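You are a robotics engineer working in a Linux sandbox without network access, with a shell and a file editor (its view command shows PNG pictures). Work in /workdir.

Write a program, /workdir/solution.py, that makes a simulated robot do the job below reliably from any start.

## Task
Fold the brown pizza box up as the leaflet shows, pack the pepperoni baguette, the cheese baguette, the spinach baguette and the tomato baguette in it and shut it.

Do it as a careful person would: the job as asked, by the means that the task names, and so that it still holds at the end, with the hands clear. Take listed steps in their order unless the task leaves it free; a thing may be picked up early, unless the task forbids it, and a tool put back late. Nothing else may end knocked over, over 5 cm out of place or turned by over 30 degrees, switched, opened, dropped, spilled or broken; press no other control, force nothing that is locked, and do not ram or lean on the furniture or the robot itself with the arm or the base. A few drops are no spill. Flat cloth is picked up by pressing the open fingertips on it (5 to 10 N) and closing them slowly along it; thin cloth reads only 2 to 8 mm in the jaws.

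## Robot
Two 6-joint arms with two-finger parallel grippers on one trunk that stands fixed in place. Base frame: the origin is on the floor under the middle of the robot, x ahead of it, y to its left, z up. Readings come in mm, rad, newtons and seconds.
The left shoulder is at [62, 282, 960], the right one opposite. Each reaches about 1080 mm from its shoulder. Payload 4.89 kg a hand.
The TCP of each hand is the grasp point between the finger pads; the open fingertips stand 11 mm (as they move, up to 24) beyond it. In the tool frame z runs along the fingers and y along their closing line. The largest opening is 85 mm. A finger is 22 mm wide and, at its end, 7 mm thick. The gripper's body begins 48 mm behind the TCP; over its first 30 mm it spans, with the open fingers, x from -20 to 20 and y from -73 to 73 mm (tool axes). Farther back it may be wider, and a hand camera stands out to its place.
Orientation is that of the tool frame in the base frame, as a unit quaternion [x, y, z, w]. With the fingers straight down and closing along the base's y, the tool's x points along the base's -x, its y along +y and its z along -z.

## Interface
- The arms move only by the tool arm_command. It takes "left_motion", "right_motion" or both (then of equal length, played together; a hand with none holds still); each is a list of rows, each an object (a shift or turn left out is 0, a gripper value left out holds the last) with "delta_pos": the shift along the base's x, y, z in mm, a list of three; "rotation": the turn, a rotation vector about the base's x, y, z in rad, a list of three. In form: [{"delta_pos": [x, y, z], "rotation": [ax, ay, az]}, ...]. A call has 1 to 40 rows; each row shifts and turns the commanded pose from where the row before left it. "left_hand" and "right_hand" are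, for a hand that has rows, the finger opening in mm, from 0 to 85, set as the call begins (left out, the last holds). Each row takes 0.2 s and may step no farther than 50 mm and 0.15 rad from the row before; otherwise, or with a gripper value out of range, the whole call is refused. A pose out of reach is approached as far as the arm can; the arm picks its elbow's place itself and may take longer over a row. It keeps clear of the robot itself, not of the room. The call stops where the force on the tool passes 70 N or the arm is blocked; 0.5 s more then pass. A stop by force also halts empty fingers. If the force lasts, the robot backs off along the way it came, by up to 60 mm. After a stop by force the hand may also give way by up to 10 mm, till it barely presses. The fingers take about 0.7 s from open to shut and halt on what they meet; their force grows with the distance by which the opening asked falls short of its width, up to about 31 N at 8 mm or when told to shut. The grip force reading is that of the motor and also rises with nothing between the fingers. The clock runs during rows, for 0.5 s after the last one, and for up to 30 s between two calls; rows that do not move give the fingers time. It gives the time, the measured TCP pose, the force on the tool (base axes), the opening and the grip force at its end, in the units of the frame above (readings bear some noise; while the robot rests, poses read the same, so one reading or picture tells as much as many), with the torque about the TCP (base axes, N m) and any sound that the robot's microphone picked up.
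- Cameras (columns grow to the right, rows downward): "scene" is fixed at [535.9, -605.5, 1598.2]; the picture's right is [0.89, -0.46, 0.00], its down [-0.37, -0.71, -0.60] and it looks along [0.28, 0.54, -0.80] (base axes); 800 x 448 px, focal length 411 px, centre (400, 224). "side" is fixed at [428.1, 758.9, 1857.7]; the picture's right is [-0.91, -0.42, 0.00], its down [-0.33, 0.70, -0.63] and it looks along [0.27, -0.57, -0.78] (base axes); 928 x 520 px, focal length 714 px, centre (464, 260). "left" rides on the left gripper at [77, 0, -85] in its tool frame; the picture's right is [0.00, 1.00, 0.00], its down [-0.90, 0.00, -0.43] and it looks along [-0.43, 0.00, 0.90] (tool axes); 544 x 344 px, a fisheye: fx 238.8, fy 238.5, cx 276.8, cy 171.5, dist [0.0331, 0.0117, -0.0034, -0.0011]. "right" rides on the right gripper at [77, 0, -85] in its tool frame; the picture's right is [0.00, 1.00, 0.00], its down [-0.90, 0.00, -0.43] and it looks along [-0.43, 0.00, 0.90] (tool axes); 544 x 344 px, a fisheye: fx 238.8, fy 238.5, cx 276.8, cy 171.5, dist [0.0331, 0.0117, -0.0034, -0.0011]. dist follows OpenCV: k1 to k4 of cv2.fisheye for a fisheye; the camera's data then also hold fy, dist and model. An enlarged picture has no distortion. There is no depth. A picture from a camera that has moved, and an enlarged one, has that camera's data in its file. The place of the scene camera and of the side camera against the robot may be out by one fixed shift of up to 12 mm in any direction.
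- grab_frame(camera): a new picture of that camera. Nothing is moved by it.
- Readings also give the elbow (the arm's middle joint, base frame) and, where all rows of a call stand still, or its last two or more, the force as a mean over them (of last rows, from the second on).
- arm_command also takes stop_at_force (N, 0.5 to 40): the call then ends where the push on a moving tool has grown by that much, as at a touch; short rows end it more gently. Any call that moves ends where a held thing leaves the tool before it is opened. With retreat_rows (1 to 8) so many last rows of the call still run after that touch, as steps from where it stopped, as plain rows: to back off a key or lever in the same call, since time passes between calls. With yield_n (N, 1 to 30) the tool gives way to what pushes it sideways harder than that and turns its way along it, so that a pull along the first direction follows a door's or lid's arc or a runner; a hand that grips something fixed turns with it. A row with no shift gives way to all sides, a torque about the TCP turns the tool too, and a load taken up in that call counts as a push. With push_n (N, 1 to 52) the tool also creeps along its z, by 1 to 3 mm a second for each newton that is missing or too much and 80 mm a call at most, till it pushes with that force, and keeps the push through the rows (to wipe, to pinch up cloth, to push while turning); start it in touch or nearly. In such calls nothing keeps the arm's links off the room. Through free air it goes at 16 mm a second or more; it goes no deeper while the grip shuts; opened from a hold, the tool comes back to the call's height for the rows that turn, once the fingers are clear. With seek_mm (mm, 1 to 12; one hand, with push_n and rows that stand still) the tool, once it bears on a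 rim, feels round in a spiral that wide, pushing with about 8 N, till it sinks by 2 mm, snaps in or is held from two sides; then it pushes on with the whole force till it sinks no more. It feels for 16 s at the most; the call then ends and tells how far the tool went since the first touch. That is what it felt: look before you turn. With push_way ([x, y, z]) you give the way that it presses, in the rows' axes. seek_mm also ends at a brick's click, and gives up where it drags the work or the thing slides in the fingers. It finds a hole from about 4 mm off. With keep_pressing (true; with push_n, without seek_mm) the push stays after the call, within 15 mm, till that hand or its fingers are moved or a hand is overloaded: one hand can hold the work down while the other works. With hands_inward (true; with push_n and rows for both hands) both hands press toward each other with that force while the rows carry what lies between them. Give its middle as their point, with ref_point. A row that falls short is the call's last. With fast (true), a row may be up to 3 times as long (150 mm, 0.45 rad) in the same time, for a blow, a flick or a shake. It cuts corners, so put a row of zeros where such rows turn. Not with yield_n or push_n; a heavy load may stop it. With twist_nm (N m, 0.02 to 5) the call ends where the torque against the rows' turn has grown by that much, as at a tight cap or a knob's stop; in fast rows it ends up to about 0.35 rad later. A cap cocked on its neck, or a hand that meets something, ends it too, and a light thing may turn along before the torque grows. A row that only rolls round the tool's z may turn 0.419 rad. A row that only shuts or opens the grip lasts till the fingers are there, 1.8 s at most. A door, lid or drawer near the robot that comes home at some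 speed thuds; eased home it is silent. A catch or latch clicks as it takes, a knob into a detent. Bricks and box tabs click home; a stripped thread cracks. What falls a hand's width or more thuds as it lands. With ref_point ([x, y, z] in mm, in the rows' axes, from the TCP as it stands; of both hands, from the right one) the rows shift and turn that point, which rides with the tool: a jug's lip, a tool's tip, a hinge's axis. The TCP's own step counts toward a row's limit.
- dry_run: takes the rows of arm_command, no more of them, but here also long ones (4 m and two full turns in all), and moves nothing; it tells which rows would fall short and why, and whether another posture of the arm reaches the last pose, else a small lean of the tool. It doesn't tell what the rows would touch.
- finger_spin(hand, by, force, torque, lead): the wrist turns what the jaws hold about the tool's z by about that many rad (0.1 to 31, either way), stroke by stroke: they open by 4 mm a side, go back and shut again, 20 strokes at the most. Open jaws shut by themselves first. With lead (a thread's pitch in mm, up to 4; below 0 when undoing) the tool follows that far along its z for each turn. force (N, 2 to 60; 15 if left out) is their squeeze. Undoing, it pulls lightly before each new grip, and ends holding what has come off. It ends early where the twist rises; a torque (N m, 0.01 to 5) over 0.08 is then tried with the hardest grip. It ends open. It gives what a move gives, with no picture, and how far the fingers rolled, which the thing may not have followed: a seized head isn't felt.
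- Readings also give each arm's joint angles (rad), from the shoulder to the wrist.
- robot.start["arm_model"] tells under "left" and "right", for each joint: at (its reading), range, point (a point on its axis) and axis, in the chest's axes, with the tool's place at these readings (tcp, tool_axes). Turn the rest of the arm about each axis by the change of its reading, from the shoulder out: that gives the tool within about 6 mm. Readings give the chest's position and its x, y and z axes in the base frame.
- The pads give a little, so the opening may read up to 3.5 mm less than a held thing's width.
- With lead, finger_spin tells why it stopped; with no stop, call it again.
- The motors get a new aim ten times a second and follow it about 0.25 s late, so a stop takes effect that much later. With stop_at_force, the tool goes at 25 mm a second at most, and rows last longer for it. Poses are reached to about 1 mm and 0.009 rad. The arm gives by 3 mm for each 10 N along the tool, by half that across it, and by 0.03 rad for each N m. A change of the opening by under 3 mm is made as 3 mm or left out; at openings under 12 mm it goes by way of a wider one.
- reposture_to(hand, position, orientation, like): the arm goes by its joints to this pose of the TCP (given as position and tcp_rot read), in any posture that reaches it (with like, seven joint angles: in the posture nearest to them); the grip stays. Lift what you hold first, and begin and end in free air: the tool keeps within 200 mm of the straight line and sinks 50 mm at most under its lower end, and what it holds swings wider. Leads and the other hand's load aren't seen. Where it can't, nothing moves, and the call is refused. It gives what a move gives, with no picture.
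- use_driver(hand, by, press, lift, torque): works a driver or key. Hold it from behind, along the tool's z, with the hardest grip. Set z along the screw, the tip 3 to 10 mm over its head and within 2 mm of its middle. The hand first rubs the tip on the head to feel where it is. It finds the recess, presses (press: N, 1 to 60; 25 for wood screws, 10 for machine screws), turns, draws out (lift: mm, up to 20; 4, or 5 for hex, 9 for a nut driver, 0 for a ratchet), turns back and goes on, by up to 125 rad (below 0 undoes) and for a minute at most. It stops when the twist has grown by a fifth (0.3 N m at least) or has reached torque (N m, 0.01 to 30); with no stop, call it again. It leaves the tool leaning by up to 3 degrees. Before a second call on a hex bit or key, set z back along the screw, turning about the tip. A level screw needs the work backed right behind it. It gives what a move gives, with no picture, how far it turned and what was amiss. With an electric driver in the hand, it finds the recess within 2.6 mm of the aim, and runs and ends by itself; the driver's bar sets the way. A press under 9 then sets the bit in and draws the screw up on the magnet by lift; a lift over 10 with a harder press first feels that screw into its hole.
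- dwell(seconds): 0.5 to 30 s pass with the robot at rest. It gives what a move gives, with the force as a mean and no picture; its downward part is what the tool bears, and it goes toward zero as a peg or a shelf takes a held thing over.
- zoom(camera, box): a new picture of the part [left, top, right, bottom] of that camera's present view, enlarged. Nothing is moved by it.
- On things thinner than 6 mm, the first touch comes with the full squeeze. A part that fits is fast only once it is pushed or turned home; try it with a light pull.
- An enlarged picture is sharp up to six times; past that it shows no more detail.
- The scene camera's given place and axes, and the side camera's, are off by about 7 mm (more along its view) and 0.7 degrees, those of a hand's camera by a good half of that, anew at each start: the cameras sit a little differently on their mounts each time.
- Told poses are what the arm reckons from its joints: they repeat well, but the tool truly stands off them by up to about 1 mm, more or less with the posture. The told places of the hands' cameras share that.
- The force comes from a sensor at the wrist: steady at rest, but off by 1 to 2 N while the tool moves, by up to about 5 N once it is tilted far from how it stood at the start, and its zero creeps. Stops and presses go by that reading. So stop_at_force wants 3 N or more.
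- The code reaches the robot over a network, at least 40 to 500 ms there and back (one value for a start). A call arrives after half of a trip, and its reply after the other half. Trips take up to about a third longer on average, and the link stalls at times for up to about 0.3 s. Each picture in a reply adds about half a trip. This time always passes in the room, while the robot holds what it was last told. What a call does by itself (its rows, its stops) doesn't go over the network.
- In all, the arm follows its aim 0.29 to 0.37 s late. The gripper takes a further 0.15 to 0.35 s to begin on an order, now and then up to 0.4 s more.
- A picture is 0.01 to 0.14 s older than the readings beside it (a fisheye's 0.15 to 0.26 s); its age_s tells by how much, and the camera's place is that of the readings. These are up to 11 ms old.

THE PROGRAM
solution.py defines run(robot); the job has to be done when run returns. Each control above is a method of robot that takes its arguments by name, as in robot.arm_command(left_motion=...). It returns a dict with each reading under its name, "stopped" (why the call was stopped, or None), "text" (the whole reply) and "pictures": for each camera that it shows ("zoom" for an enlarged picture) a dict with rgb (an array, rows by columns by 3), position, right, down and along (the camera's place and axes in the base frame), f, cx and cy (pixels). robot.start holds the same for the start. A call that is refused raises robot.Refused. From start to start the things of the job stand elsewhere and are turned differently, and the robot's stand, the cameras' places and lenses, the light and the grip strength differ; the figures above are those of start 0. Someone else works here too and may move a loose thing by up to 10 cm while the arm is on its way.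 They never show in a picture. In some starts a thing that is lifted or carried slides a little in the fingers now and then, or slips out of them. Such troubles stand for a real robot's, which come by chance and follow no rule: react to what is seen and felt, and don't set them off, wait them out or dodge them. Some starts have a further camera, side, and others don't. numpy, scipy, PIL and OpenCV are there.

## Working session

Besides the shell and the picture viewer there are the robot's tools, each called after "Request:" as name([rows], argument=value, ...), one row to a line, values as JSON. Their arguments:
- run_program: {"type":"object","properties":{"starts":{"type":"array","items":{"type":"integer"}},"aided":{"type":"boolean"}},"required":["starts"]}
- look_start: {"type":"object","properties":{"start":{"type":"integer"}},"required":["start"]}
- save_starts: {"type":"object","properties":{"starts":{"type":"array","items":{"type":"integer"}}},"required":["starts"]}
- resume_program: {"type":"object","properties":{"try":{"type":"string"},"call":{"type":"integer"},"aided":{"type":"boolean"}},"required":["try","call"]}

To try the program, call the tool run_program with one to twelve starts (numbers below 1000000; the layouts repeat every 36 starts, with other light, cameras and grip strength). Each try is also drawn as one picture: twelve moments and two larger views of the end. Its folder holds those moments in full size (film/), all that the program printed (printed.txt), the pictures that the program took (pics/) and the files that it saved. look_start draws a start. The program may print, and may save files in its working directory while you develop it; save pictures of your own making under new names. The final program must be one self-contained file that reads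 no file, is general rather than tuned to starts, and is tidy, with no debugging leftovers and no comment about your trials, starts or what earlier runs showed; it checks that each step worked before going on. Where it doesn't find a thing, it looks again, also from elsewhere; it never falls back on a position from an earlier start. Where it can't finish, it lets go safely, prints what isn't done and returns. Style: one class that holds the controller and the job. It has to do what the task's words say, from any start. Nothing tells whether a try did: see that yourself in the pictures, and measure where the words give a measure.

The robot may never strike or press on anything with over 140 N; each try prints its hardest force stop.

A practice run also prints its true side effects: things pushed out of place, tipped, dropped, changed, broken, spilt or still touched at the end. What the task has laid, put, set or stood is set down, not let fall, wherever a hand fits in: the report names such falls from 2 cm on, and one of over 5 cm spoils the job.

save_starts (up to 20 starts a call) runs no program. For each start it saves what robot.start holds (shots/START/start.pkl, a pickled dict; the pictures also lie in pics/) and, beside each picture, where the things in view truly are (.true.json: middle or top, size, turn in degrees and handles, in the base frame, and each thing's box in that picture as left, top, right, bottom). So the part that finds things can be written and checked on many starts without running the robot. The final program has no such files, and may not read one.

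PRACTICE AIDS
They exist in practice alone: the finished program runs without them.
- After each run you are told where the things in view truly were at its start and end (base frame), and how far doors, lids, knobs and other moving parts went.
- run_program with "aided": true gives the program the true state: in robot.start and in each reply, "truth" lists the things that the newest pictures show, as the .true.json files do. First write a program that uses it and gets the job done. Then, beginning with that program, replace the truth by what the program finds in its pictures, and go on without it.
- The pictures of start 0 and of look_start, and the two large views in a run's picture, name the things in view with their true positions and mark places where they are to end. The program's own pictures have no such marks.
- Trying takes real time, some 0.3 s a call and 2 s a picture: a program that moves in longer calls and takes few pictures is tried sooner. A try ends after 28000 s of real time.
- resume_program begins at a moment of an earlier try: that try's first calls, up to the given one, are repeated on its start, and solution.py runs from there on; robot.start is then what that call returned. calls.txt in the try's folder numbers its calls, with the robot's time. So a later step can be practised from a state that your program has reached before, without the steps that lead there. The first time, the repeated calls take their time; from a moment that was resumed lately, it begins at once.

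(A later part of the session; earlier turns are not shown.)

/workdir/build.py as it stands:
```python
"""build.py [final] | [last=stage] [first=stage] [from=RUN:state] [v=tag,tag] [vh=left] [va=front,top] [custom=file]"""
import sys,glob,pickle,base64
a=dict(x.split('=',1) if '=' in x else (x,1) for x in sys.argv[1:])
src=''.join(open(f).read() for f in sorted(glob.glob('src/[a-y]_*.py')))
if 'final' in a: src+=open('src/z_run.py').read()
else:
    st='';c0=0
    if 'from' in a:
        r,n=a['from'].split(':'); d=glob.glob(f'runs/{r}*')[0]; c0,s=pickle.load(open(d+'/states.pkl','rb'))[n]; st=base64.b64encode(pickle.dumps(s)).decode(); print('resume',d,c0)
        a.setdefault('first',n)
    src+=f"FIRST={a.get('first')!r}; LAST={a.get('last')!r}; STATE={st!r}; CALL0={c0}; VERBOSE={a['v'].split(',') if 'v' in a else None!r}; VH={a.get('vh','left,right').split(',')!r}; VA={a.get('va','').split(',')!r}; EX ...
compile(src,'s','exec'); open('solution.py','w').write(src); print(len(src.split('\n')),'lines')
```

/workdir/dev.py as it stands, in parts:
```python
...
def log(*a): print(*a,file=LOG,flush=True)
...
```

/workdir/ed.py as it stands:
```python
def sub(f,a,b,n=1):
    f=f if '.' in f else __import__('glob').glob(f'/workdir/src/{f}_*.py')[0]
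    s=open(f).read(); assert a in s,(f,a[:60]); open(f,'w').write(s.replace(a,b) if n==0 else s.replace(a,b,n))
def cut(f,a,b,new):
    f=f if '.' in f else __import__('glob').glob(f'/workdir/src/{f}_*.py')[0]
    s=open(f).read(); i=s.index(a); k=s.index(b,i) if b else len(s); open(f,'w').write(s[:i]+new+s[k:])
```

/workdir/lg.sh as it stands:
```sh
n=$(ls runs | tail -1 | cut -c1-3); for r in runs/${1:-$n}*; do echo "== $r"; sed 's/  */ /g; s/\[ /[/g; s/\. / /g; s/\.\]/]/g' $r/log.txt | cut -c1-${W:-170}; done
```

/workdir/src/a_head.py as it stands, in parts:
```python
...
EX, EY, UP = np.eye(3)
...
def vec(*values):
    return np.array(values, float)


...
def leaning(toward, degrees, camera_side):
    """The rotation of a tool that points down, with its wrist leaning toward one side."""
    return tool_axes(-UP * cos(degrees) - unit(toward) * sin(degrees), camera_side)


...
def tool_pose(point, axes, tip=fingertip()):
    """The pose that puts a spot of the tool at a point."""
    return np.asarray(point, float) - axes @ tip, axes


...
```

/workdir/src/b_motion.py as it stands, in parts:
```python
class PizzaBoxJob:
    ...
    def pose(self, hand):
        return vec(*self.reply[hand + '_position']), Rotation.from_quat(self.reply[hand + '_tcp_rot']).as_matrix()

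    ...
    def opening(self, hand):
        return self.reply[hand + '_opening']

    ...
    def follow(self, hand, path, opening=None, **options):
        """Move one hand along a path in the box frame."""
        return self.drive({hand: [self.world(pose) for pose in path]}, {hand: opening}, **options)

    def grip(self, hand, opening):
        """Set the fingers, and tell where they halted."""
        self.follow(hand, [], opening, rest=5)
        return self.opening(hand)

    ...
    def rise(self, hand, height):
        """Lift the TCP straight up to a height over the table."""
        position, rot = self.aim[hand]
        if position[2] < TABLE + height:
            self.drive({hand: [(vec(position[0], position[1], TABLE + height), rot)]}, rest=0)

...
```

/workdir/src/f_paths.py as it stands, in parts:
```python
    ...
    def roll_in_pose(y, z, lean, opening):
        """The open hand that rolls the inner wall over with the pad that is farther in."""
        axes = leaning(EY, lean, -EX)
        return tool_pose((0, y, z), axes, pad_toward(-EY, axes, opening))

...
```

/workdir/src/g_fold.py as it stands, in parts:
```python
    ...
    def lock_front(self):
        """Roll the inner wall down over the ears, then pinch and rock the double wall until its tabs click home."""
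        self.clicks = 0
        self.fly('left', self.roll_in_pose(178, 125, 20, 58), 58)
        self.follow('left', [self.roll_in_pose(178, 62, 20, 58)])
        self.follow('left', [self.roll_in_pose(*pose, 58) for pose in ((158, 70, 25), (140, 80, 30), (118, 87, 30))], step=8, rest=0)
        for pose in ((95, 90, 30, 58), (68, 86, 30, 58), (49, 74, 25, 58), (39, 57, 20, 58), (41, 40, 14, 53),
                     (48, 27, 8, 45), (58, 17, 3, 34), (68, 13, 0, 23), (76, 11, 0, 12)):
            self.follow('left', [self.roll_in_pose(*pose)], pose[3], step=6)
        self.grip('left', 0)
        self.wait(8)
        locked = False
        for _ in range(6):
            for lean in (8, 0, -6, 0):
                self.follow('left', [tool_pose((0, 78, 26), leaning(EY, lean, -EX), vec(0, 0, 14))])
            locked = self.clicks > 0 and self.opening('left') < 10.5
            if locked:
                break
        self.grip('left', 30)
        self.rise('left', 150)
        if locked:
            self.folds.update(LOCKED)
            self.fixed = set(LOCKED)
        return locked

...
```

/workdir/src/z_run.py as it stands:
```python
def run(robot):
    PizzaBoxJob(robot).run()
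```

```bash
cd /workdir; cat c1.py; cat rv.py; ls runs | tail -8
```

```text
j.tag='x'
j.fly('left', j.roll_in_pose(178, 125, 20, 58), 58)
j.follow('left', [j.roll_in_pose(178, 62, 20, 58)])
j.follow('left', [j.roll_in_pose(*pose, 58) for pose in ((158, 70, 25), (140, 80, 30), (118, 87, 30),(95,90,30),(68,86,30))], step=8, rest=0)
for pose in ((56,74,27,50),(62,62,22,36),(67,52,15,24),(68,43,10,21),(68,40,10,21),(64,30,6,27),(58, 17, 3, 34), (68, 13, 0, 23), (76, 11, 0, 12)):
    j.follow('left', [j.roll_in_pose(*pose)], pose[3], step=6)
j.grip('left',0)
for k in range(2):
    for lean in (6,12, 5,0, -6, 0):
        j.follow('left', [tool_pose((0, 79, 25), leaning(EY, lean, -EX), vec(0, 0, 14))])
    if j.clicks: break
j.grip('left',30); j.rise('left',150)
"""rv.py run cols width v1 v2 ... : views with believed (red) and true (green) outlines"""
from off import *
import cv2
def records(run):
    f=open(glob.glob(f'runs/{run}*')[0]+'/rec.pkl','rb'); out={}
    while True:
        try: r=pickle.load(f)
        except EOFError: return out
        r['pic']['rgb']=cv2.imdecode(r['pic']['rgb'],1); out[r['i']]=r
def job_of(r):
    j=blank_job(); j.mount=dict(r['mount']); j.cast=dict(r['cast']); j.place=r['place']; j.folds=dict(r['folds']); return j,j.develop(r['hand'],r['pic'])
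def draw(im,j,v,place,folds,col):
    cam=j.camera(v); o,B=box_frame(place); _,p,_=j.silhouette(folds,(cam['position']-o)@B)
    for q in project(cam,o+p@B.T): cv2.circle(im,(int(q[0]),int(q[1])),1,col,-1)
if __name__=='__main__':
    R=records(sys.argv[1]); cols,w=int(sys.argv[2]),int(sys.argv[3]); tiles=[]
    for a in sys.argv[4:]:
        r=R[int(a.rstrip('c'))]; j,v=job_of(r); im=r['pic']['rgb'][:,:,::-1].copy()
        if a.endswith('c'): im=cv2.cvtColor((np.nan_to_num(np.clip(v['card'],0,1),nan=0.3)*255).astype(np.uint8),cv2.COLOR_GRAY2BGR)
        if r['place'] is not None: draw(im,j,v,r['place'],r['folds'],(0,0,255))
        if r['tp'] is not None: draw(im,j,v,r['tp'],r['tf'],(0,255,0))
        cv2.putText(im,f"v{a} {r['tag']}",(4,18),0,0.6,(0,255,255),2); tiles.append(cv2.resize(im,(w,w*344//544),interpolation=cv2.INTER_AREA))
    while len(tiles)%cols: tiles.append(tiles[0]*0)
    cv2.imwrite('v/a.png',np.vstack([np.hstack(tiles[i:i+cols]) for i in range(0,len(tiles),cols)]))
048_start7
049_start27
049_start34
050_start34
051_start27
051_start34
052_start34
053_start34
```

```bash
cd /workdir
python - <<'E'
from ed import *
cut('g',"        for pose in ((95, 90, 30, 58), (68, 86, 30, 58), (49, 74","        self.grip('left', 30)\n        self.rise('left', 150)\n        if locked",
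'''        for pose in ((56, 74, 27, 50), (62, 62, 22, 36), (67, 52, 15, 24), (68, 42, 10, 21),
                     (64, 30, 6, 27), (58, 17, 3, 34), (68, 13, 0, 23), (76, 11, 0, 12)):
            self.follow('left', [self.roll_in_pose(*pose)], pose[3], step=6)
        self.grip('left', 0)
        locked = False
        for _ in range(5):
            for lean in (6, 12, 5, 0, -6, 0):
                self.follow('left', [tool_pose((0, 79, 25), leaning(EY, lean, -EX), vec(0, 0, 14))])
            locked = self.clicks > 0 and self.opening('left') < 10.5
            if locked:
                break
''')
sub('g',"""        self.follow('left', [self.roll_in_pose(*pose, 58) for pose in ((158, 70, 25), (140, 80, 30), (118, 87, 30))], step=8, rest=0)
""","""        self.follow('left', [self.roll_in_pose(*pose, 58) for pose in
                             ((158, 70, 25), (140, 80, 30), (118, 87, 30), (95, 90, 30), (68, 86, 30))], step=8, rest=0)
""")
E
python build.py
```

```text
1140 lines
```

Request:
run_program(starts=[27,34], aided=true)

```text
start 27: the program ran to its end; ended at 513 s after 215 calls; force stops 1, the hardest at 70 N; side effects: none; picture: runs/054_start27/film.png
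truly, at the start (base frame, mm): brown pizza box middle [818.0, -234.0, 741.0], turned -167.0 degrees; pepperoni baguette middle [643.0, 242.0, 757.0], turned -178.0 degrees; brown pizza box inside top [818.0, -236.0, 743.0], turned -167.0 degrees; cheese baguette middle [643.0, 162.0, 757.0], turned 177.0 degrees; spinach baguette middle [643.0, 82.0, 757.0], turned -179.0 degrees; tomato baguette middle [642.0, 2.0, 757.0], turned 179.0 degrees; baguette board middle [643.0, 122.0, 744.0], turned 180.0 degrees; brown pizza box right back ear middle [701.0, -376.0, 741.0], turned to 0.0 degrees (shut 90.0, open 0.0); brown pizza box right side middle [676.0, -266.0, 741.0], turned to 0.0 degrees (shut 90.0, open 0.0); brown pizza box right lid wing middle [736.0, -483.0, 741.0], turned to 0.0 degrees (shut 90.0, open 0.0); brown pizza box back wall middle [843.0, -345.0, 741.0], turned to -0.0 degrees (shut 90.0, open 0.0); brown pizza box right front ear middle [651.0, -157.0, 741.0], turned to -0.0 degrees (shut 90.0, open 0.0); brown pizza box lid middle [867.0, -450.0, 741.0], turned to -0.0 degrees (shut 90.0, open 0.0); brown pizza box front wall middle [793.0, -124.0, 741.0], turned to -0.0 degrees (shut 90.0, open 0.0); brown pizza box wall top middle [787.0, -95.0, 741.0], turned to -0.0 degrees (shut 90.0, open 0.0); brown pizza box inner wall middle [780.0, -66.0, 741.0], turned to -0.0 degrees (shut 90.0, open 0.0)
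truly, at the end (base frame, mm): brown pizza box middle [807.0, -336.0, 742.0], turned -152.0 degrees; pepperoni baguette middle [643.0, 242.0, 757.0], turned -178.0 degrees; brown pizza box inside top [808.0, -337.0, 743.0], turned -152.0 degrees; cheese baguette middle [643.0, 162.0, 757.0], turned 177.0 degrees; spinach baguette middle [643.0, 82.0, 757.0], turned -179.0 degrees; tomato baguette middle [642.0, 2.0, 757.0], turned 179.0 degrees; brown pizza box inner wall middle [751.0, -234.0, 785.0], turned to 62.4 degrees (shut 90.0, open 0.0); brown pizza box wall top middle [742.0, -216.0, 766.0], turned to 55.6 degrees (shut 90.0, open 0.0); brown pizza box front wall middle [754.0, -238.0, 752.0], turned to 23.3 degrees (shut 90.0, open 0.0); brown pizza box left front ear middle [845.0, -213.0, 770.0], turned to 77.7 degrees (shut 90.0, open 0.0); brown pizza box right front ear middle [684.0, -302.0, 769.0], turned to 79.0 degrees (shut 90.0, open 0.0); brown pizza box left side middle [913.0, -278.0, 768.0], turned to 86.2 degrees (shut 90.0, open 0.0); brown pizza box right side middle [701.0, -393.0, 768.0], turned to 87.1 degrees (shut 90.0, open 0.0); brown pizza box left back ear middle [930.0, -371.0, 770.0], turned to 78.0 degrees (shut 90.0, open 0.0); brown pizza box right back ear middle [769.0, -458.0, 769.0], turned to 78.9 degrees (shut 90.0, open 0.0); brown pizza box back wall middle [861.0, -436.0, 742.0], turned to -0.1 degrees (shut 90.0, open 0.0)
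truly, parts that move: brown pizza box right back ear turns from 90 (shut) to 0 (open) degrees: 0 at the start, -27.8 to 135.5 on the way, 78.9 at the end; brown pizza box right side turns from 90 (shut) to 0 (open) degrees: 0 at the start, 0 to 146.2 on the way, 87.1 at the end; brown pizza box right lid wing turns from 90 (shut) to 0 (open) degrees: 0 at the start, 0 to 0 on the way, -0 at the end; brown pizza box back wall turns from 90 (shut) to 0 (open) degrees: -0 at the start, -1.4 to 13.9 on the way, -0.1 at the end; brown pizza box right front ear turns from 90 (shut) to 0 (open) degrees: -0 at the start, -27.8 to 135 on the way, 79 at the end; brown pizza box lid turns from 90 (shut) to 0 (open) degrees: -0 at the start, -0 to 15.5 on the way, 15.5 at the end; brown pizza box front wall turns from 90 (shut) to 0 (open) degrees: -0 at the start, -0 to 91.9 on the way, 23.3 at the end; brown pizza box wall top turns from 90 (shut) to 0 (open) degrees: -0 at the start, -0 to 98.4 on the way, 55.6 at the end
Stopped: the inner wall is not locked. Not done: the front wall, the back wall, the lid's wings and flap.

start 34: the program ran to its end; ended at 618 s after 257 calls; force stops 0; side effects: none; picture: runs/054_start34/film.png
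truly, at the start (base frame, mm): brown pizza box middle [806.0, -251.0, 741.0], turned 179.0 degrees; pepperoni baguette middle [1076.0, 172.0, 757.0], turned 113.0 degrees; brown pizza box inside top [806.0, -253.0, 743.0], turned 179.0 degrees; cheese baguette middle [1002.0, 143.0, 757.0], turned 108.0 degrees; spinach baguette middle [927.0, 115.0, 757.0], turned 112.0 degrees; tomato baguette middle [852.0, 87.0, 757.0], turned 110.0 degrees; brown pizza box right side middle [661.0, -249.0, 741.0], turned to 0.0 degrees (shut 90.0, open 0.0); brown pizza box right front ear middle [663.0, -136.0, 741.0], turned to -0.0 degrees (shut 90.0, open 0.0); brown pizza box right back ear middle [659.0, -361.0, 741.0], turned to 0.0 degrees (shut 90.0, open 0.0); brown pizza box front wall middle [808.0, -138.0, 741.0], turned to -0.0 degrees (shut 90.0, open 0.0); brown pizza box wall top middle [809.0, -108.0, 741.0], turned to -0.0 degrees (shut 90.0, open 0.0); brown pizza box right lid wing middle [667.0, -474.0, 741.0], turned to 0.0 degrees (shut 90.0, open 0.0)
truly, at the end (base frame, mm): brown pizza box middle [811.0, -140.0, 741.0], turned 116.0 degrees; pepperoni baguette middle [1076.0, 172.0, 757.0], turned 113.0 degrees; brown pizza box inside top [810.0, -141.0, 743.0], turned 116.0 degrees; cheese baguette middle [1002.0, 143.0, 757.0], turned 108.0 degrees; spinach baguette middle [927.0, 115.0, 757.0], turned 112.0 degrees; tomato baguette middle [852.0, 87.0, 757.0], turned 110.0 degrees; brown pizza box right lid wing middle [610.0, -95.0, 854.0], turned to 48.6 degrees (shut 90.0, open 0.0); brown pizza box wall top middle [886.0, -103.0, 795.0], turned to 77.9 degrees (shut 90.0, open 0.0); brown pizza box lid middle [656.0, -215.0, 843.0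], turned to 18.8 degrees (shut 90.0, open 0.0); brown pizza box back wall middle [715.0, -187.0, 758.0], turned to 38.4 degrees (shut 90.0, open 0.0); brown pizza box inner wall middle [883.0, -105.0, 770.0], turned to 101.2 degrees (shut 90.0, open 0.0); brown pizza box right back ear middle [694.0, -96.0, 769.0], turned to 84.5 degrees (shut 90.0, open 0.0); brown pizza box front wall middle [889.0, -102.0, 768.0], turned to 89.6 degrees (shut 90.0, open 0.0); brown pizza box left back ear middle [773.0, -259.0, 769.0], turned to 84.5 degrees (shut 90.0, open 0.0); brown pizza box right side middle [759.0, -32.0, 768.0], turned to 88.6 degrees (shut 90.0, open 0.0); brown pizza box left side middle [864.0, -247.0, 768.0], turned to 88.6 degrees (shut 90.0, open 0.0)
truly, parts that move: brown pizza box right side turns from 90 (shut) to 0 (open) degrees: 0 at the start, 0 to 146.7 on the way, 88.6 at the end; brown pizza box right front ear turns from 90 (shut) to 0 (open) degrees: -0 at the start, -27.9 to 137.8 on the way, 89.6 at the end; brown pizza box right back ear turns from 90 (shut) to 0 (open) degrees: 0 at the start, -27.9 to 136.9 on the way, 84.5 at the end; brown pizza box front wall turns from 90 (shut) to 0 (open) degrees: -0 at the start, -0 to 93.6 on the way, 89.6 at the end; brown pizza box wall top turns from 90 (shut) to 0 (open) degrees: -0 at the start, -0 to 97.7 on the way, 77.9 at the end; brown pizza box right lid wing turns from 90 (shut) to 0 (open) degrees: 0 at the start, 0 to 87.9 on the way, 48.6 at the end; brown pizza box inner wall turns from 90 (shut) to 0 (open) degrees: -0 at the start, -1.4 to 109.6 on the way, 101.2 at the end; brown pizza box back wall turns from 90 (shut) to 0 (open) degrees: -0 at the start, -0 to 90.5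 on the way, 38.4 at the end
Stopped: a wing of the lid is not folded in. Not done: the lid's wings and flap.
```

```bash
cd /workdir && W=260 sh lg.sh
```

```text
== runs/054_start27
0 survey done t=18 [815.8 -240.2 12.2] err [-2.2 -5.7 -0.6] 
12 calibrate_hands done t=57 [817.8 -234.6 12.4] err [-0.2 -0.2 -0.4] 
 33 fold_side-1 ok edge[2.2 0 -0 ] pre=3.8 v17:88/87 
 plan [820.3 -234.5 13.1]->[760.3 -254.5 28.1] v=125 [34, 7, 35, 35, 35, 35, 35, 9, 35] 0.6s
 plan [757 -255.8 28 ]->[757 -255.8 28 ] v=121 [34, 11, 35, 35, 35, 35, 35, 9, 35] 0.4s
 66 fold_side1 ok edge[-0.4 0 -0 ] pre=4.2 v22:88/86 
27 fold_sides done t=201 [759.2 -255.5 27.8] err [0.2 0.3 -0.3] s-=87 s+=86 e-+=-13 e++=-10 e--=-13 e+-=-10
 81 fold_earri1-1 ok v24:80/79 
 loc v26 fold_ear sh=0.63 mv=1 err=[-1.5 -1.1 -0.1]
 90 fold_earri-1-1 ok v26:80/80 
 108 fold_earle-11 ok v29:80/79 
 117 fold_earle11 ok v31:80/78 
81 fold_ears done t=337 [760.5 -257.2 27.9] err [-0.5 -0.2 -0.3] s-=84 s+=84 e-+=79 e++=78 e--=80 e+-=79
 126 raise_front ok edge[0 -2.2 0.6] pre=5.0 v33:50/51,27/24 
 158 stopped in row 3 (right hand): the force on the tool passed its limit at 70 N (the reading
 lock_front BLOCKED stopped in row 3 (right hand): the force on the tool passed its limit at 70 N (the readings are from after the stop); the commande H
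 lock_front BLOCKED the left hand fell short of its aim 
 171 lock_front FAIL s-=87 s+=86 e-+=79 e++=78 e--=79 e+-=78 front=23 top=56 inner=62 lid=16
end 215 s-=87 s+=86 e-+=79 e++=78 e--=79 e+-=78 front=23 top=56 inner=62 lid=16
== runs/054_start34
0 survey done t=14 [811.3 -250.2 -0.7] err [5.1 1.1 0.3] 
12 calibrate_hands done t=50 [806.3 -251.3 -1.5] err [0.1 -0.1 -0.6] 
 33 fold_side-1 ok edge[3.9 0 0.4] pre=3.5 v17:88/87 
 plan [808.2 -251.2 -1.1]->[708.2 -211.2 3.9] v=125 [34, 35, 35, 35, 35, 35, 35, 35, 35] 0.8s
 plan [705.4 -212.1 3.6]->[705.4 -212.1 3.6] v=122 [34, 35, 35, 35, 35, 35, 35, 35, 35] 0.6s
 67 fold_side1 ok edge[0.6 0 0.7] pre=5.7 v22:88/86 
27 fold_sides done t=185 [706.7 -210.9 3.1] err [-0.9 1.3 -0.6] s-=87 s+=86 e-+=-13 e++=-11 e--=-13 e+-=-11
 82 fold_earri1-1 ok v24:80/78 
 91 fold_earri-1-1 ok v26:80/80 
 109 fold_earle-11 ok v29:80/81 
 118 fold_earle11 ok v31:80/77 
82 fold_ears done t=309 [707.9 -212.5 3.4] err [-1.5 0.1 -0.8] s-=84 s+=84 e-+=81 e++=77 e--=80 e+-=78
 127 raise_front ok edge[0 -1.6 1.1] pre=6.0 v33:50/52,38/33 
 169 heard: click, click
 142 lock_front ok 
127 fold_front done t=407 [709.4 -214 3.5] err [-2.4 1.4 -0.6] s-=89 s+=89 e-+=90 e++=90 e--=80 e+-=78 front=90 top=80 inner=99
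 plan [709.4 -214 3.5]->[709.4 -214 3.5] v=126 [35, 35, 35] 0.5s
 183 raise_lid ok edge[0 -1.1 0.4] pre=4.1 v36:43/42,15/16 
176 fold_back done t=475 [712.4 -216.1 3.7] err [-1 0.1 -0.6] s-=88 s+=88 e-+=90 e++=90 e--=85 e+-=85 front=90 top=78 inner=102 back=42 lid=16
 plan [712.4 -216.1 3.7]->[772.4 -116.1 -66.3] v=189 [29, 34, 34] 0.6s
 plan [772.5 -120.3 -66.7]->[772.5 -120.3 -66.7] v=189 [28, 34, 34] 0.6s
 fold_wing-1 BLOCKED the right hand fell short of its aim 
 fold_wing-1 BLOCKED the right hand fell short of its aim 
 fold_wing-1 BLOCKED the right hand fell short of its aim 
end 257 s-=89 s+=89 e-+=90 e++=90 e--=84 e+-=84 front=90 top=78 inner=101 back=38 lid=19 w-=49
```

```bash
cd /workdir && sed -n 140,175p runs/054_start27/calls.txt | cut -c1-220; echo; sed -n 215,262p runs/054_start34/calls.txt | cut -c1-200
```

```text
140 377.7 s arm_command
141 378.0 s grab_frame
142 381.4 s arm_command
143 383.1 s arm_command
144 387.2 s arm_command
145 389.1 s arm_command
146 390.7 s arm_command
147 392.2 s arm_command
148 394.5 s arm_command
149 396.4 s arm_command
150 398.3 s arm_command
151 399.8 s arm_command
152 401.3 s arm_command
153 402.8 s arm_command
154 404.9 s arm_command
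155 407.0 s arm_command
156 408.6 s arm_command
157 410.0 s arm_command
158 412.1 s arm_command
159 414.2 s arm_command
160 415.9 s arm_command
161 417.1 s arm_command
162 420.3 s arm_command
163 422.0 s arm_command
164 426.1 s arm_command
165 428.0 s arm_command
166 429.6 s arm_command
167 431.1 s arm_command
168 432.8 s arm_command
169 434.7 s arm_command
170 436.1 s arm_command
171 437.3 s arm_command
172 439.3 s arm_command
173 441.1 s arm_command
174 445.2 s arm_command
175 447.1 s arm_command

215 510.7 s arm_command
216 510.7 s grab_frame
217 512.4 s arm_command
218 513.9 s arm_command
219 516.5 s arm_command
220 521.5 s arm_command
221 521.5 s grab_frame
222 525.3 s arm_command
223 528.4 s arm_command
224 530.4 s arm_command
225 533.9 s arm_command
226 537.5 s dwell
227 540.6 s arm_command
228 543.4 s arm_command
229 544.8 s arm_command
230 549.8 s arm_command
231 551.5 s arm_command
232 552.7 s arm_command
233 553.8 s arm_command
234 554.9 s arm_command
235 556.8 s arm_command
236 560.8 s arm_command
237 562.9 s arm_command
238 564.9 s arm_command
239 568.4 s arm_command
240 572.0 s dwell
241 575.1 s arm_command
242 577.7 s arm_command
243 579.0 s arm_command
244 584.0 s arm_command
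245 585.8 s arm_command
246 587.3 s arm_command
247 591.2 s arm_command
248 593.4 s arm_command
249 595.4 s arm_command
250 598.9 s arm_command
251 602.5 s dwell
252 605.6 s arm_command
253 608.1 s arm_command
254 609.5 s arm_command
255 614.4 s arm_command
256 616.2 s arm_command
257 617.8 s arm_command
```

View /workdir/runs/054_start27/film.png

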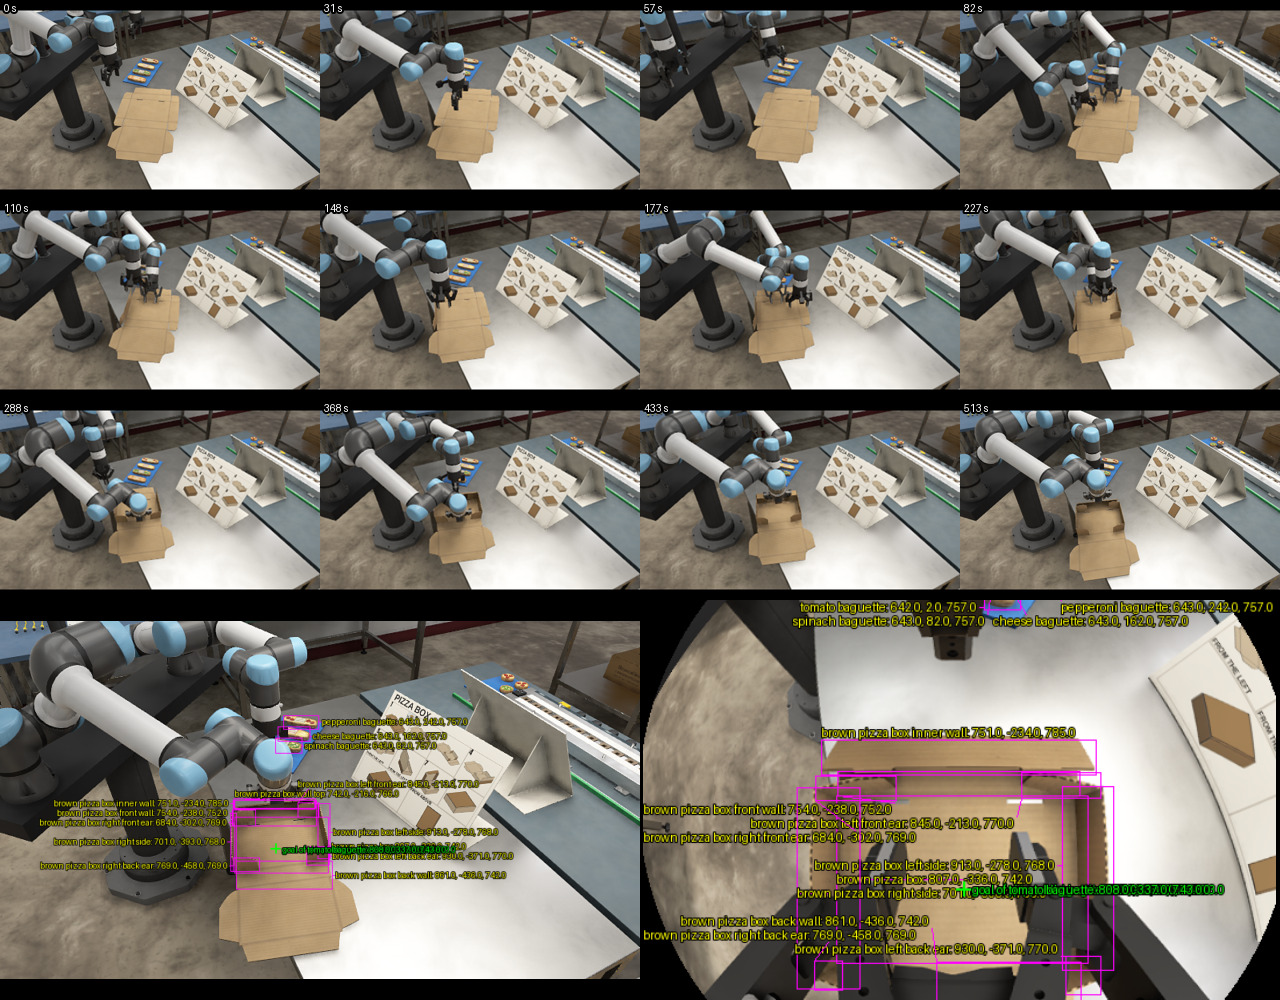

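```bash
cd /workdir && cat > c1.py <<'E'
j.tag='x'
try: j.lock_front()
except Blocked as e: log(e)
E
python build.py from=054_start27:lock_front custom=c1.py v=x va=front,top,inner
```

```text
resume runs/054_start27 141
1140 lines
```

Request:
resume_program(try="054_start27", call=141, aided=true)

```text
start 27: the program ran to its end; ended at 430 s after 27 calls; force stops 0; side effects: snack box is still touched; picture: runs/055_start27/film.png
truly, at the start (base frame, mm): brown pizza box middle [818.0, -234.0, 741.0], turned -167.0 degrees; pepperoni baguette middle [643.0, 242.0, 757.0], turned -178.0 degrees; brown pizza box inside top [818.0, -236.0, 743.0], turned -167.0 degrees; cheese baguette middle [643.0, 162.0, 757.0], turned 177.0 degrees; spinach baguette middle [643.0, 82.0, 757.0], turned -179.0 degrees; tomato baguette middle [642.0, 2.0, 757.0], turned 179.0 degrees; baguette board middle [643.0, 122.0, 744.0], turned 180.0 degrees; brown pizza box right back ear middle [701.0, -376.0, 741.0], turned to 0.0 degrees (shut 90.0, open 0.0); brown pizza box right side middle [676.0, -266.0, 741.0], turned to 0.0 degrees (shut 90.0, open 0.0); brown pizza box right lid wing middle [736.0, -483.0, 741.0], turned to 0.0 degrees (shut 90.0, open 0.0); brown pizza box back wall middle [843.0, -345.0, 741.0], turned to -0.0 degrees (shut 90.0, open 0.0); brown pizza box right front ear middle [651.0, -157.0, 741.0], turned to -0.0 degrees (shut 90.0, open 0.0); brown pizza box lid middle [867.0, -450.0, 741.0], turned to -0.0 degrees (shut 90.0, open 0.0); brown pizza box front wall middle [793.0, -124.0, 741.0], turned to -0.0 degrees (shut 90.0, open 0.0); brown pizza box wall top middle [787.0, -95.0, 741.0], turned to -0.0 degrees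 (shut 90.0, open 0.0); brown pizza box inner wall middle [780.0, -66.0, 741.0], turned to -0.0 degrees (shut 90.0, open 0.0)
truly, at the end (base frame, mm): brown pizza box middle [767.0, -261.0, 741.0], turned -152.0 degrees; pepperoni baguette middle [643.0, 242.0, 757.0], turned -178.0 degrees; brown pizza box inside top [768.0, -262.0, 743.0], turned -152.0 degrees; cheese baguette middle [643.0, 162.0, 757.0], turned 177.0 degrees; spinach baguette middle [643.0, 82.0, 757.0], turned -179.0 degrees; tomato baguette middle [642.0, 2.0, 757.0], turned 179.0 degrees; brown pizza box back wall middle [821.0, -360.0, 741.0], turned to 0.0 degrees (shut 90.0, open 0.0); brown pizza box right back ear middle [729.0, -381.0, 768.0], turned to 79.5 degrees (shut 90.0, open 0.0); brown pizza box wall top middle [727.0, -187.0, 795.0], turned to 80.5 degrees (shut 90.0, open 0.0); brown pizza box left back ear middle [889.0, -296.0, 768.0], turned to 78.5 degrees (shut 90.0, open 0.0); brown pizza box inner wall middle [729.0, -190.0, 770.0], turned to 98.6 degrees (shut 90.0, open 0.0); brown pizza box front wall middle [726.0, -184.0, 768.0], turned to 89.5 degrees (shut 90.0, open 0.0); brown pizza box right side middle [662.0, -317.0, 768.0], turned to 89.8 degrees (shut 90.0, open 0.0); brown pizza box left side middle [872.0, -204.0, 768.0], turned to 89.4 degrees (shut 90.0, open 0.0); brown pizza box right front ear middle [648.0, -230.0, 768.0], turned to 89.6 degrees (shut 90.0, open 0.0); brown pizza box left front ear middle [806.0, -144.0, 768.0], turned to 89.6 degrees (shut 90.0, open 0.0)
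truly, parts that move: brown pizza box right back ear turns from 90 (shut) to 0 (open) degrees: 0 at the start, -27.8 to 135.5 on the way, 79.5 at the end; brown pizza box right side turns from 90 (shut) to 0 (open) degrees: 0 at the start, 0 to 146.2 on the way, 89.8 at the end; brown pizza box right lid wing turns from 90 (shut) to 0 (open) degrees: 0 at the start, 0 to 0 on the way, -0 at the end; brown pizza box back wall turns from 90 (shut) to 0 (open) degrees: -0 at the start, -0 to 0.9 on the way, 0 at the end; brown pizza box right front ear turns from 90 (shut) to 0 (open) degrees: -0 at the start, -27.8 to 135 on the way, 89.6 at the end; brown pizza box lid turns from 90 (shut) to 0 (open) degrees: -0 at the start, -0 to -0 on the way, -0 at the end; brown pizza box front wall turns from 90 (shut) to 0 (open) degrees: -0 at the start, -0 to 92.4 on the way, 89.5 at the end; brown pizza box wall top turns from 90 (shut) to 0 (open) degrees: -0 at the start, -0 to 98.5 on the way, 80.5 at the end
```

```bash
cd /workdir && W=260 sh lg.sh
```

```text
== runs/055_start27
  1 l [1.1 205.5 115.4] F[-0.8 0.1 0.2] o58.0 r [1.4 -53.2 8.9] F[-1.4 0.5 39.3] o52.8 front=51 top=24 inner=1 [133.3 98.2]
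  2 l [-0.2 204.7 51.9] F[-0.5 -0.4 0.6] o58.0 r [1.4 -53.2 8.8] F[-1 0.7 39.1] o52.4 front=51 top=24 inner=1 [133.3 98.2]
  3 l [-0.1 92.9 71.9] F[-1.4 1.8 0.2] o58.0 r [1.4 -53.2 8.8] F[-1 0.7 39.4] o52.4 front=91 top=30 inner=3 [53.2 101.5]
  4 l [-0.4 77.8 64.9] F[-1.6 2.2 3.5] o50.4 r [1.4 -53.2 8.8] F[-1 0.5 38.9] o52.4 front=92 top=44 inner=8 [38.2 87.9]
  5 l [-0.4 76.7 60.9] F[-1.1 -1.2 8 ] o37.2 r [1.4 -53.2 8.8] F[-0.7 0.5 38.6] o52.4 front=92 top=53 inner=12 [33 78.2]
  6 l [-0.1 75.8 56.5] F[-1.2 -1.3 12.5] o25.6 r [1.3 -53.2 8.8] F[-0.3 0.7 38.3] o52.4 front=89 top=70 inner=13 [31.4 63.7]
  7 l [-0.3 76.1 48.9] F[-1.3 2.7 2.3] o22.0 r [1.3 -53.2 8.8] F[-1.3 0.5 38.8] o52.4 front=90 top=96 inner=8 [30.5 41.9]
  8 l [-0.3 76.4 46.7] F[-2.1 -2 12.1] o21.2 r [1.3 -53.2 8.8] F[-0.9 0.4 38.5] o52.4 front=90 top=98 inner=12 [32.2 36 ]
  9 l [-0.3 75.5 33.2] F[-0 -3.5 8.6] o27.9 r [1.3 -53.2 8.8] F[-1.1 0.6 38.8] o52.4 front=90 top=98 inner=39 [45.7 16.1]
  10 l [-0.1 73.6 17.2] F[-2.6 -2.8 5.1] o34.5 r [1.4 -53.1 8.8] F[-1.1 0.9 39.1] o52.4 front=90 top=98 inner=49 [52.9 10.8]
  11 l [-0.1 76.1 15.1] F[-0.1 -8.5 3.2] o24.4 r [1.4 -53.1 8.9] F[-1 1 39.3] o52.8 front=90 top=97 inner=61 [61.4 7 ]
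  12 l [-0.3 78 15 ] F[-0.8 -5 8.2] o20.4 r [1.4 -52.9 8.8] F[-0.8 1 39 ] o52.4 front=89 top=87 inner=77 [66.2 6.9]
  13 l [-0.2 78.3 15 ] F[-1.2 -3.7 8.4] o20.0 r [1.5 -52.9 8.8] F[-1 1.3 38.9] o52.4 front=89 top=86 inner=79 [66.8 6.9]
  14 l [-0 80.4 15.3] F[-1.8 9.6 6 ] o14.8 r [1.5 -52.9 8.8] F[-1.2 0.5 38.3] o52.4 front=89 top=73 inner=99 [73.2 6.8]
  15 l [-0 80.1 15.5] F[-0.5 2.5 6 ] o14.8 r [1.5 -53.1 8.8] F[-0.9 1.4 38.9] o52.4 front=89 top=71 inner=102 [74 6.9]
  16 l [-0.1 80.8 14.9] F[-1.4 11.3 3.4] o13.7 r [1.5 -53.2 8.8] F[-0.5 1.2 38.4] o52.4 front=90 top=71 inner=103 [75.2 6.7]
  17 l [-0.1 82.5 14.6] F[-2.4 13.1 4.4] o9.2 r [1.5 -53.4 8.8] F[-0.7 -0.5 38.5] o52.4 front=90 top=70 inner=110 [80.3 6.4]
  18 l [4.3 77.2 15.3] F[-0.1 23.4 5.3] o11.2 r [1.6 -58.4 8.3] F[0.8 -9.6 38.2] o53.6 front=90 top=74 inner=106 [80.2 5.9]
  19 l [1.9 78.8 14.4] F[5.2 -10.2 1.1] o9.2 r [1.2 -56.2 8.4] F[-2.9 -3.5 42.2] o54.0 front=90 top=75 inner=105 [80.3 5.9]
  20 l [1.5 78.5 14.1] F[6 -13.3 1 ] o12.0 r [1.3 -55.4 8.3] F[-3.9 -2.5 41 ] o53.6 front=90 top=74 inner=106 [80.1 6.1]
  21 l [1.2 77.2 13.4] F[6.3 -12.4 -0.3] o16.0 r [1.5 -54.7 8.3] F[-3.5 -1.3 41.3] o53.6 front=90 top=72 inner=107 [79.2 6.3]
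  22 l [1.1 79.2 13.7] F[5 -9.5 -0.8] o11.6 r [1.6 -54.5 8.3] F[-3.3 -1.2 41.2] o53.6 front=90 top=77 inner=103 [80.3 5.7]
 23 heard: click, click
  23 l [1 80.2 13.8] F[1.7 -0.2 1.5] o9.6 r [1.6 -54.4 8.4] F[-2.3 -0.9 40.8] o53.6 front=90 top=80 inner=100 [80.4 5.4]
  24 l [4.6 77 16.2] F[-0.3 21.9 5.8] o10.4 r [2.4 -57.5 8.5] F[1.1 -8.6 39.4] o54.0 front=90 top=80 inner=100 [80.2 5.3]
  25 l [1.8 78.7 13.6] F[6.9 -8.4 0.7] o9.2 r [1.7 -55.8 8.3] F[-1.1 -3.1 41.5] o54.0 front=90 top=80 inner=100 [80.3 5.4]
  26 l [1.5 78.9 14.8] F[-0.6 0.6 1 ] o30.0 r [1.8 -55.7 8.3] F[-0.6 -3.2 40.9] o54.0 front=90 top=80 inner=99 [79.1 5.4]
  27 l [-0.3 80.3 126.1] F[-0.7 0.7 -0.2] o30.0 r [1.8 -55.7 8.3] F[-0.3 -2.9 40.4] o54.0 front=90 top=80 inner=99 [79.1 5.4]
end 168 s-=90 s+=89 e-+=90 e++=90 e--=80 e+-=78 front=90 top=80 inner=99
```

```bash
cd /workdir && python - <<'E'
from ed import *
sub('g',"""            for lean in (6, 12, 5, 0, -6, 0):
                self.follow('left', [tool_pose((0, 79, 25), leaning(EY, lean, -EX), vec(0, 0, 14))])
""","""            for lean, height in ((6, 26), (12, 26), (5, 26), (0, 26), (0, 20)):
                self.follow('left', [tool_pose((0, 80, height), leaning(EY, lean, -EX), vec(0, 0, 14))], step=3)
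""")
E
python build.py from=054_start27:lock_front custom=c1.py v=x va=front,top,inner vh=left
```

```text
resume runs/054_start27 141
1140 lines
```

Request:
resume_program(try="054_start27", call=141, aided=true)

```text
start 27: the program ran to its end; ended at 437 s after 30 calls; force stops 0; side effects: snack box is still touched; picture: runs/056_start27/film.png
truly, at the start (base frame, mm): brown pizza box middle [818.0, -234.0, 741.0], turned -167.0 degrees; pepperoni baguette middle [643.0, 242.0, 757.0], turned -178.0 degrees; brown pizza box inside top [818.0, -236.0, 743.0], turned -167.0 degrees; cheese baguette middle [643.0, 162.0, 757.0], turned 177.0 degrees; spinach baguette middle [643.0, 82.0, 757.0], turned -179.0 degrees; tomato baguette middle [642.0, 2.0, 757.0], turned 179.0 degrees; baguette board middle [643.0, 122.0, 744.0], turned 180.0 degrees; brown pizza box right back ear middle [701.0, -376.0, 741.0], turned to 0.0 degrees (shut 90.0, open 0.0); brown pizza box right side middle [676.0, -266.0, 741.0], turned to 0.0 degrees (shut 90.0, open 0.0); brown pizza box right lid wing middle [736.0, -483.0, 741.0], turned to 0.0 degrees (shut 90.0, open 0.0); brown pizza box back wall middle [843.0, -345.0, 741.0], turned to -0.0 degrees (shut 90.0, open 0.0); brown pizza box right front ear middle [651.0, -157.0, 741.0], turned to -0.0 degrees (shut 90.0, open 0.0); brown pizza box lid middle [867.0, -450.0, 741.0], turned to -0.0 degrees (shut 90.0, open 0.0); brown pizza box front wall middle [793.0, -124.0, 741.0], turned to -0.0 degrees (shut 90.0, open 0.0); brown pizza box wall top middle [787.0, -95.0, 741.0], turned to -0.0 degrees (shut 90.0, open 0.0); brown pizza box inner wall middle [780.0, -66.0, 741.0], turned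 to -0.0 degrees (shut 90.0, open 0.0)
truly, at the end (base frame, mm): brown pizza box middle [764.0, -259.0, 741.0], turned -152.0 degrees; pepperoni baguette middle [643.0, 242.0, 757.0], turned -178.0 degrees; brown pizza box inside top [765.0, -260.0, 743.0], turned -152.0 degrees; cheese baguette middle [643.0, 162.0, 757.0], turned 177.0 degrees; spinach baguette middle [643.0, 82.0, 757.0], turned -179.0 degrees; tomato baguette middle [642.0, 2.0, 757.0], turned 179.0 degrees; brown pizza box back wall middle [818.0, -358.0, 741.0], turned to 0.0 degrees (shut 90.0, open 0.0); brown pizza box right back ear middle [727.0, -379.0, 768.0], turned to 79.5 degrees (shut 90.0, open 0.0); brown pizza box left back ear middle [886.0, -294.0, 768.0], turned to 78.6 degrees (shut 90.0, open 0.0); brown pizza box wall top middle [724.0, -185.0, 795.0], turned to 80.8 degrees (shut 90.0, open 0.0); brown pizza box inner wall middle [726.0, -188.0, 770.0], turned to 98.3 degrees (shut 90.0, open 0.0); brown pizza box front wall middle [723.0, -182.0, 768.0], turned to 89.5 degrees (shut 90.0, open 0.0); brown pizza box right side middle [659.0, -315.0, 768.0], turned to 89.8 degrees (shut 90.0, open 0.0); brown pizza box left side middle [869.0, -202.0, 768.0], turned to 89.3 degrees (shut 90.0, open 0.0); brown pizza box right front ear middle [645.0, -228.0, 768.0], turned to 89.6 degrees (shut 90.0, open 0.0); brown pizza box left front ear middle [803.0, -142.0, 768.0], turned to 89.6 degrees (shut 90.0, open 0.0)
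truly, parts that move: brown pizza box right back ear turns from 90 (shut) to 0 (open) degrees: 0 at the start, 0 to 79.6 on the way, 79.5 at the end; brown pizza box right side turns from 90 (shut) to 0 (open) degrees: 0 at the start, 0 to 90.2 on the way, 89.8 at the end; brown pizza box right lid wing turns from 90 (shut) to 0 (open) degrees: 0 at the start, 0 to 0 on the way, 0 at the end; brown pizza box back wall turns from 90 (shut) to 0 (open) degrees: -0 at the start, -0 to -0 on the way, 0 at the end; brown pizza box right front ear turns from 90 (shut) to 0 (open) degrees: -0 at the start, -0 to 103.3 on the way, 89.6 at the end; brown pizza box lid turns from 90 (shut) to 0 (open) degrees: -0 at the start, -0 to -0 on the way, -0 at the end; brown pizza box front wall turns from 90 (shut) to 0 (open) degrees: -0 at the start, -0 to 92.4 on the way, 89.5 at the end; brown pizza box wall top turns from 90 (shut) to 0 (open) degrees: -0 at the start, -0 to 98.5 on the way, 80.8 at the end
```

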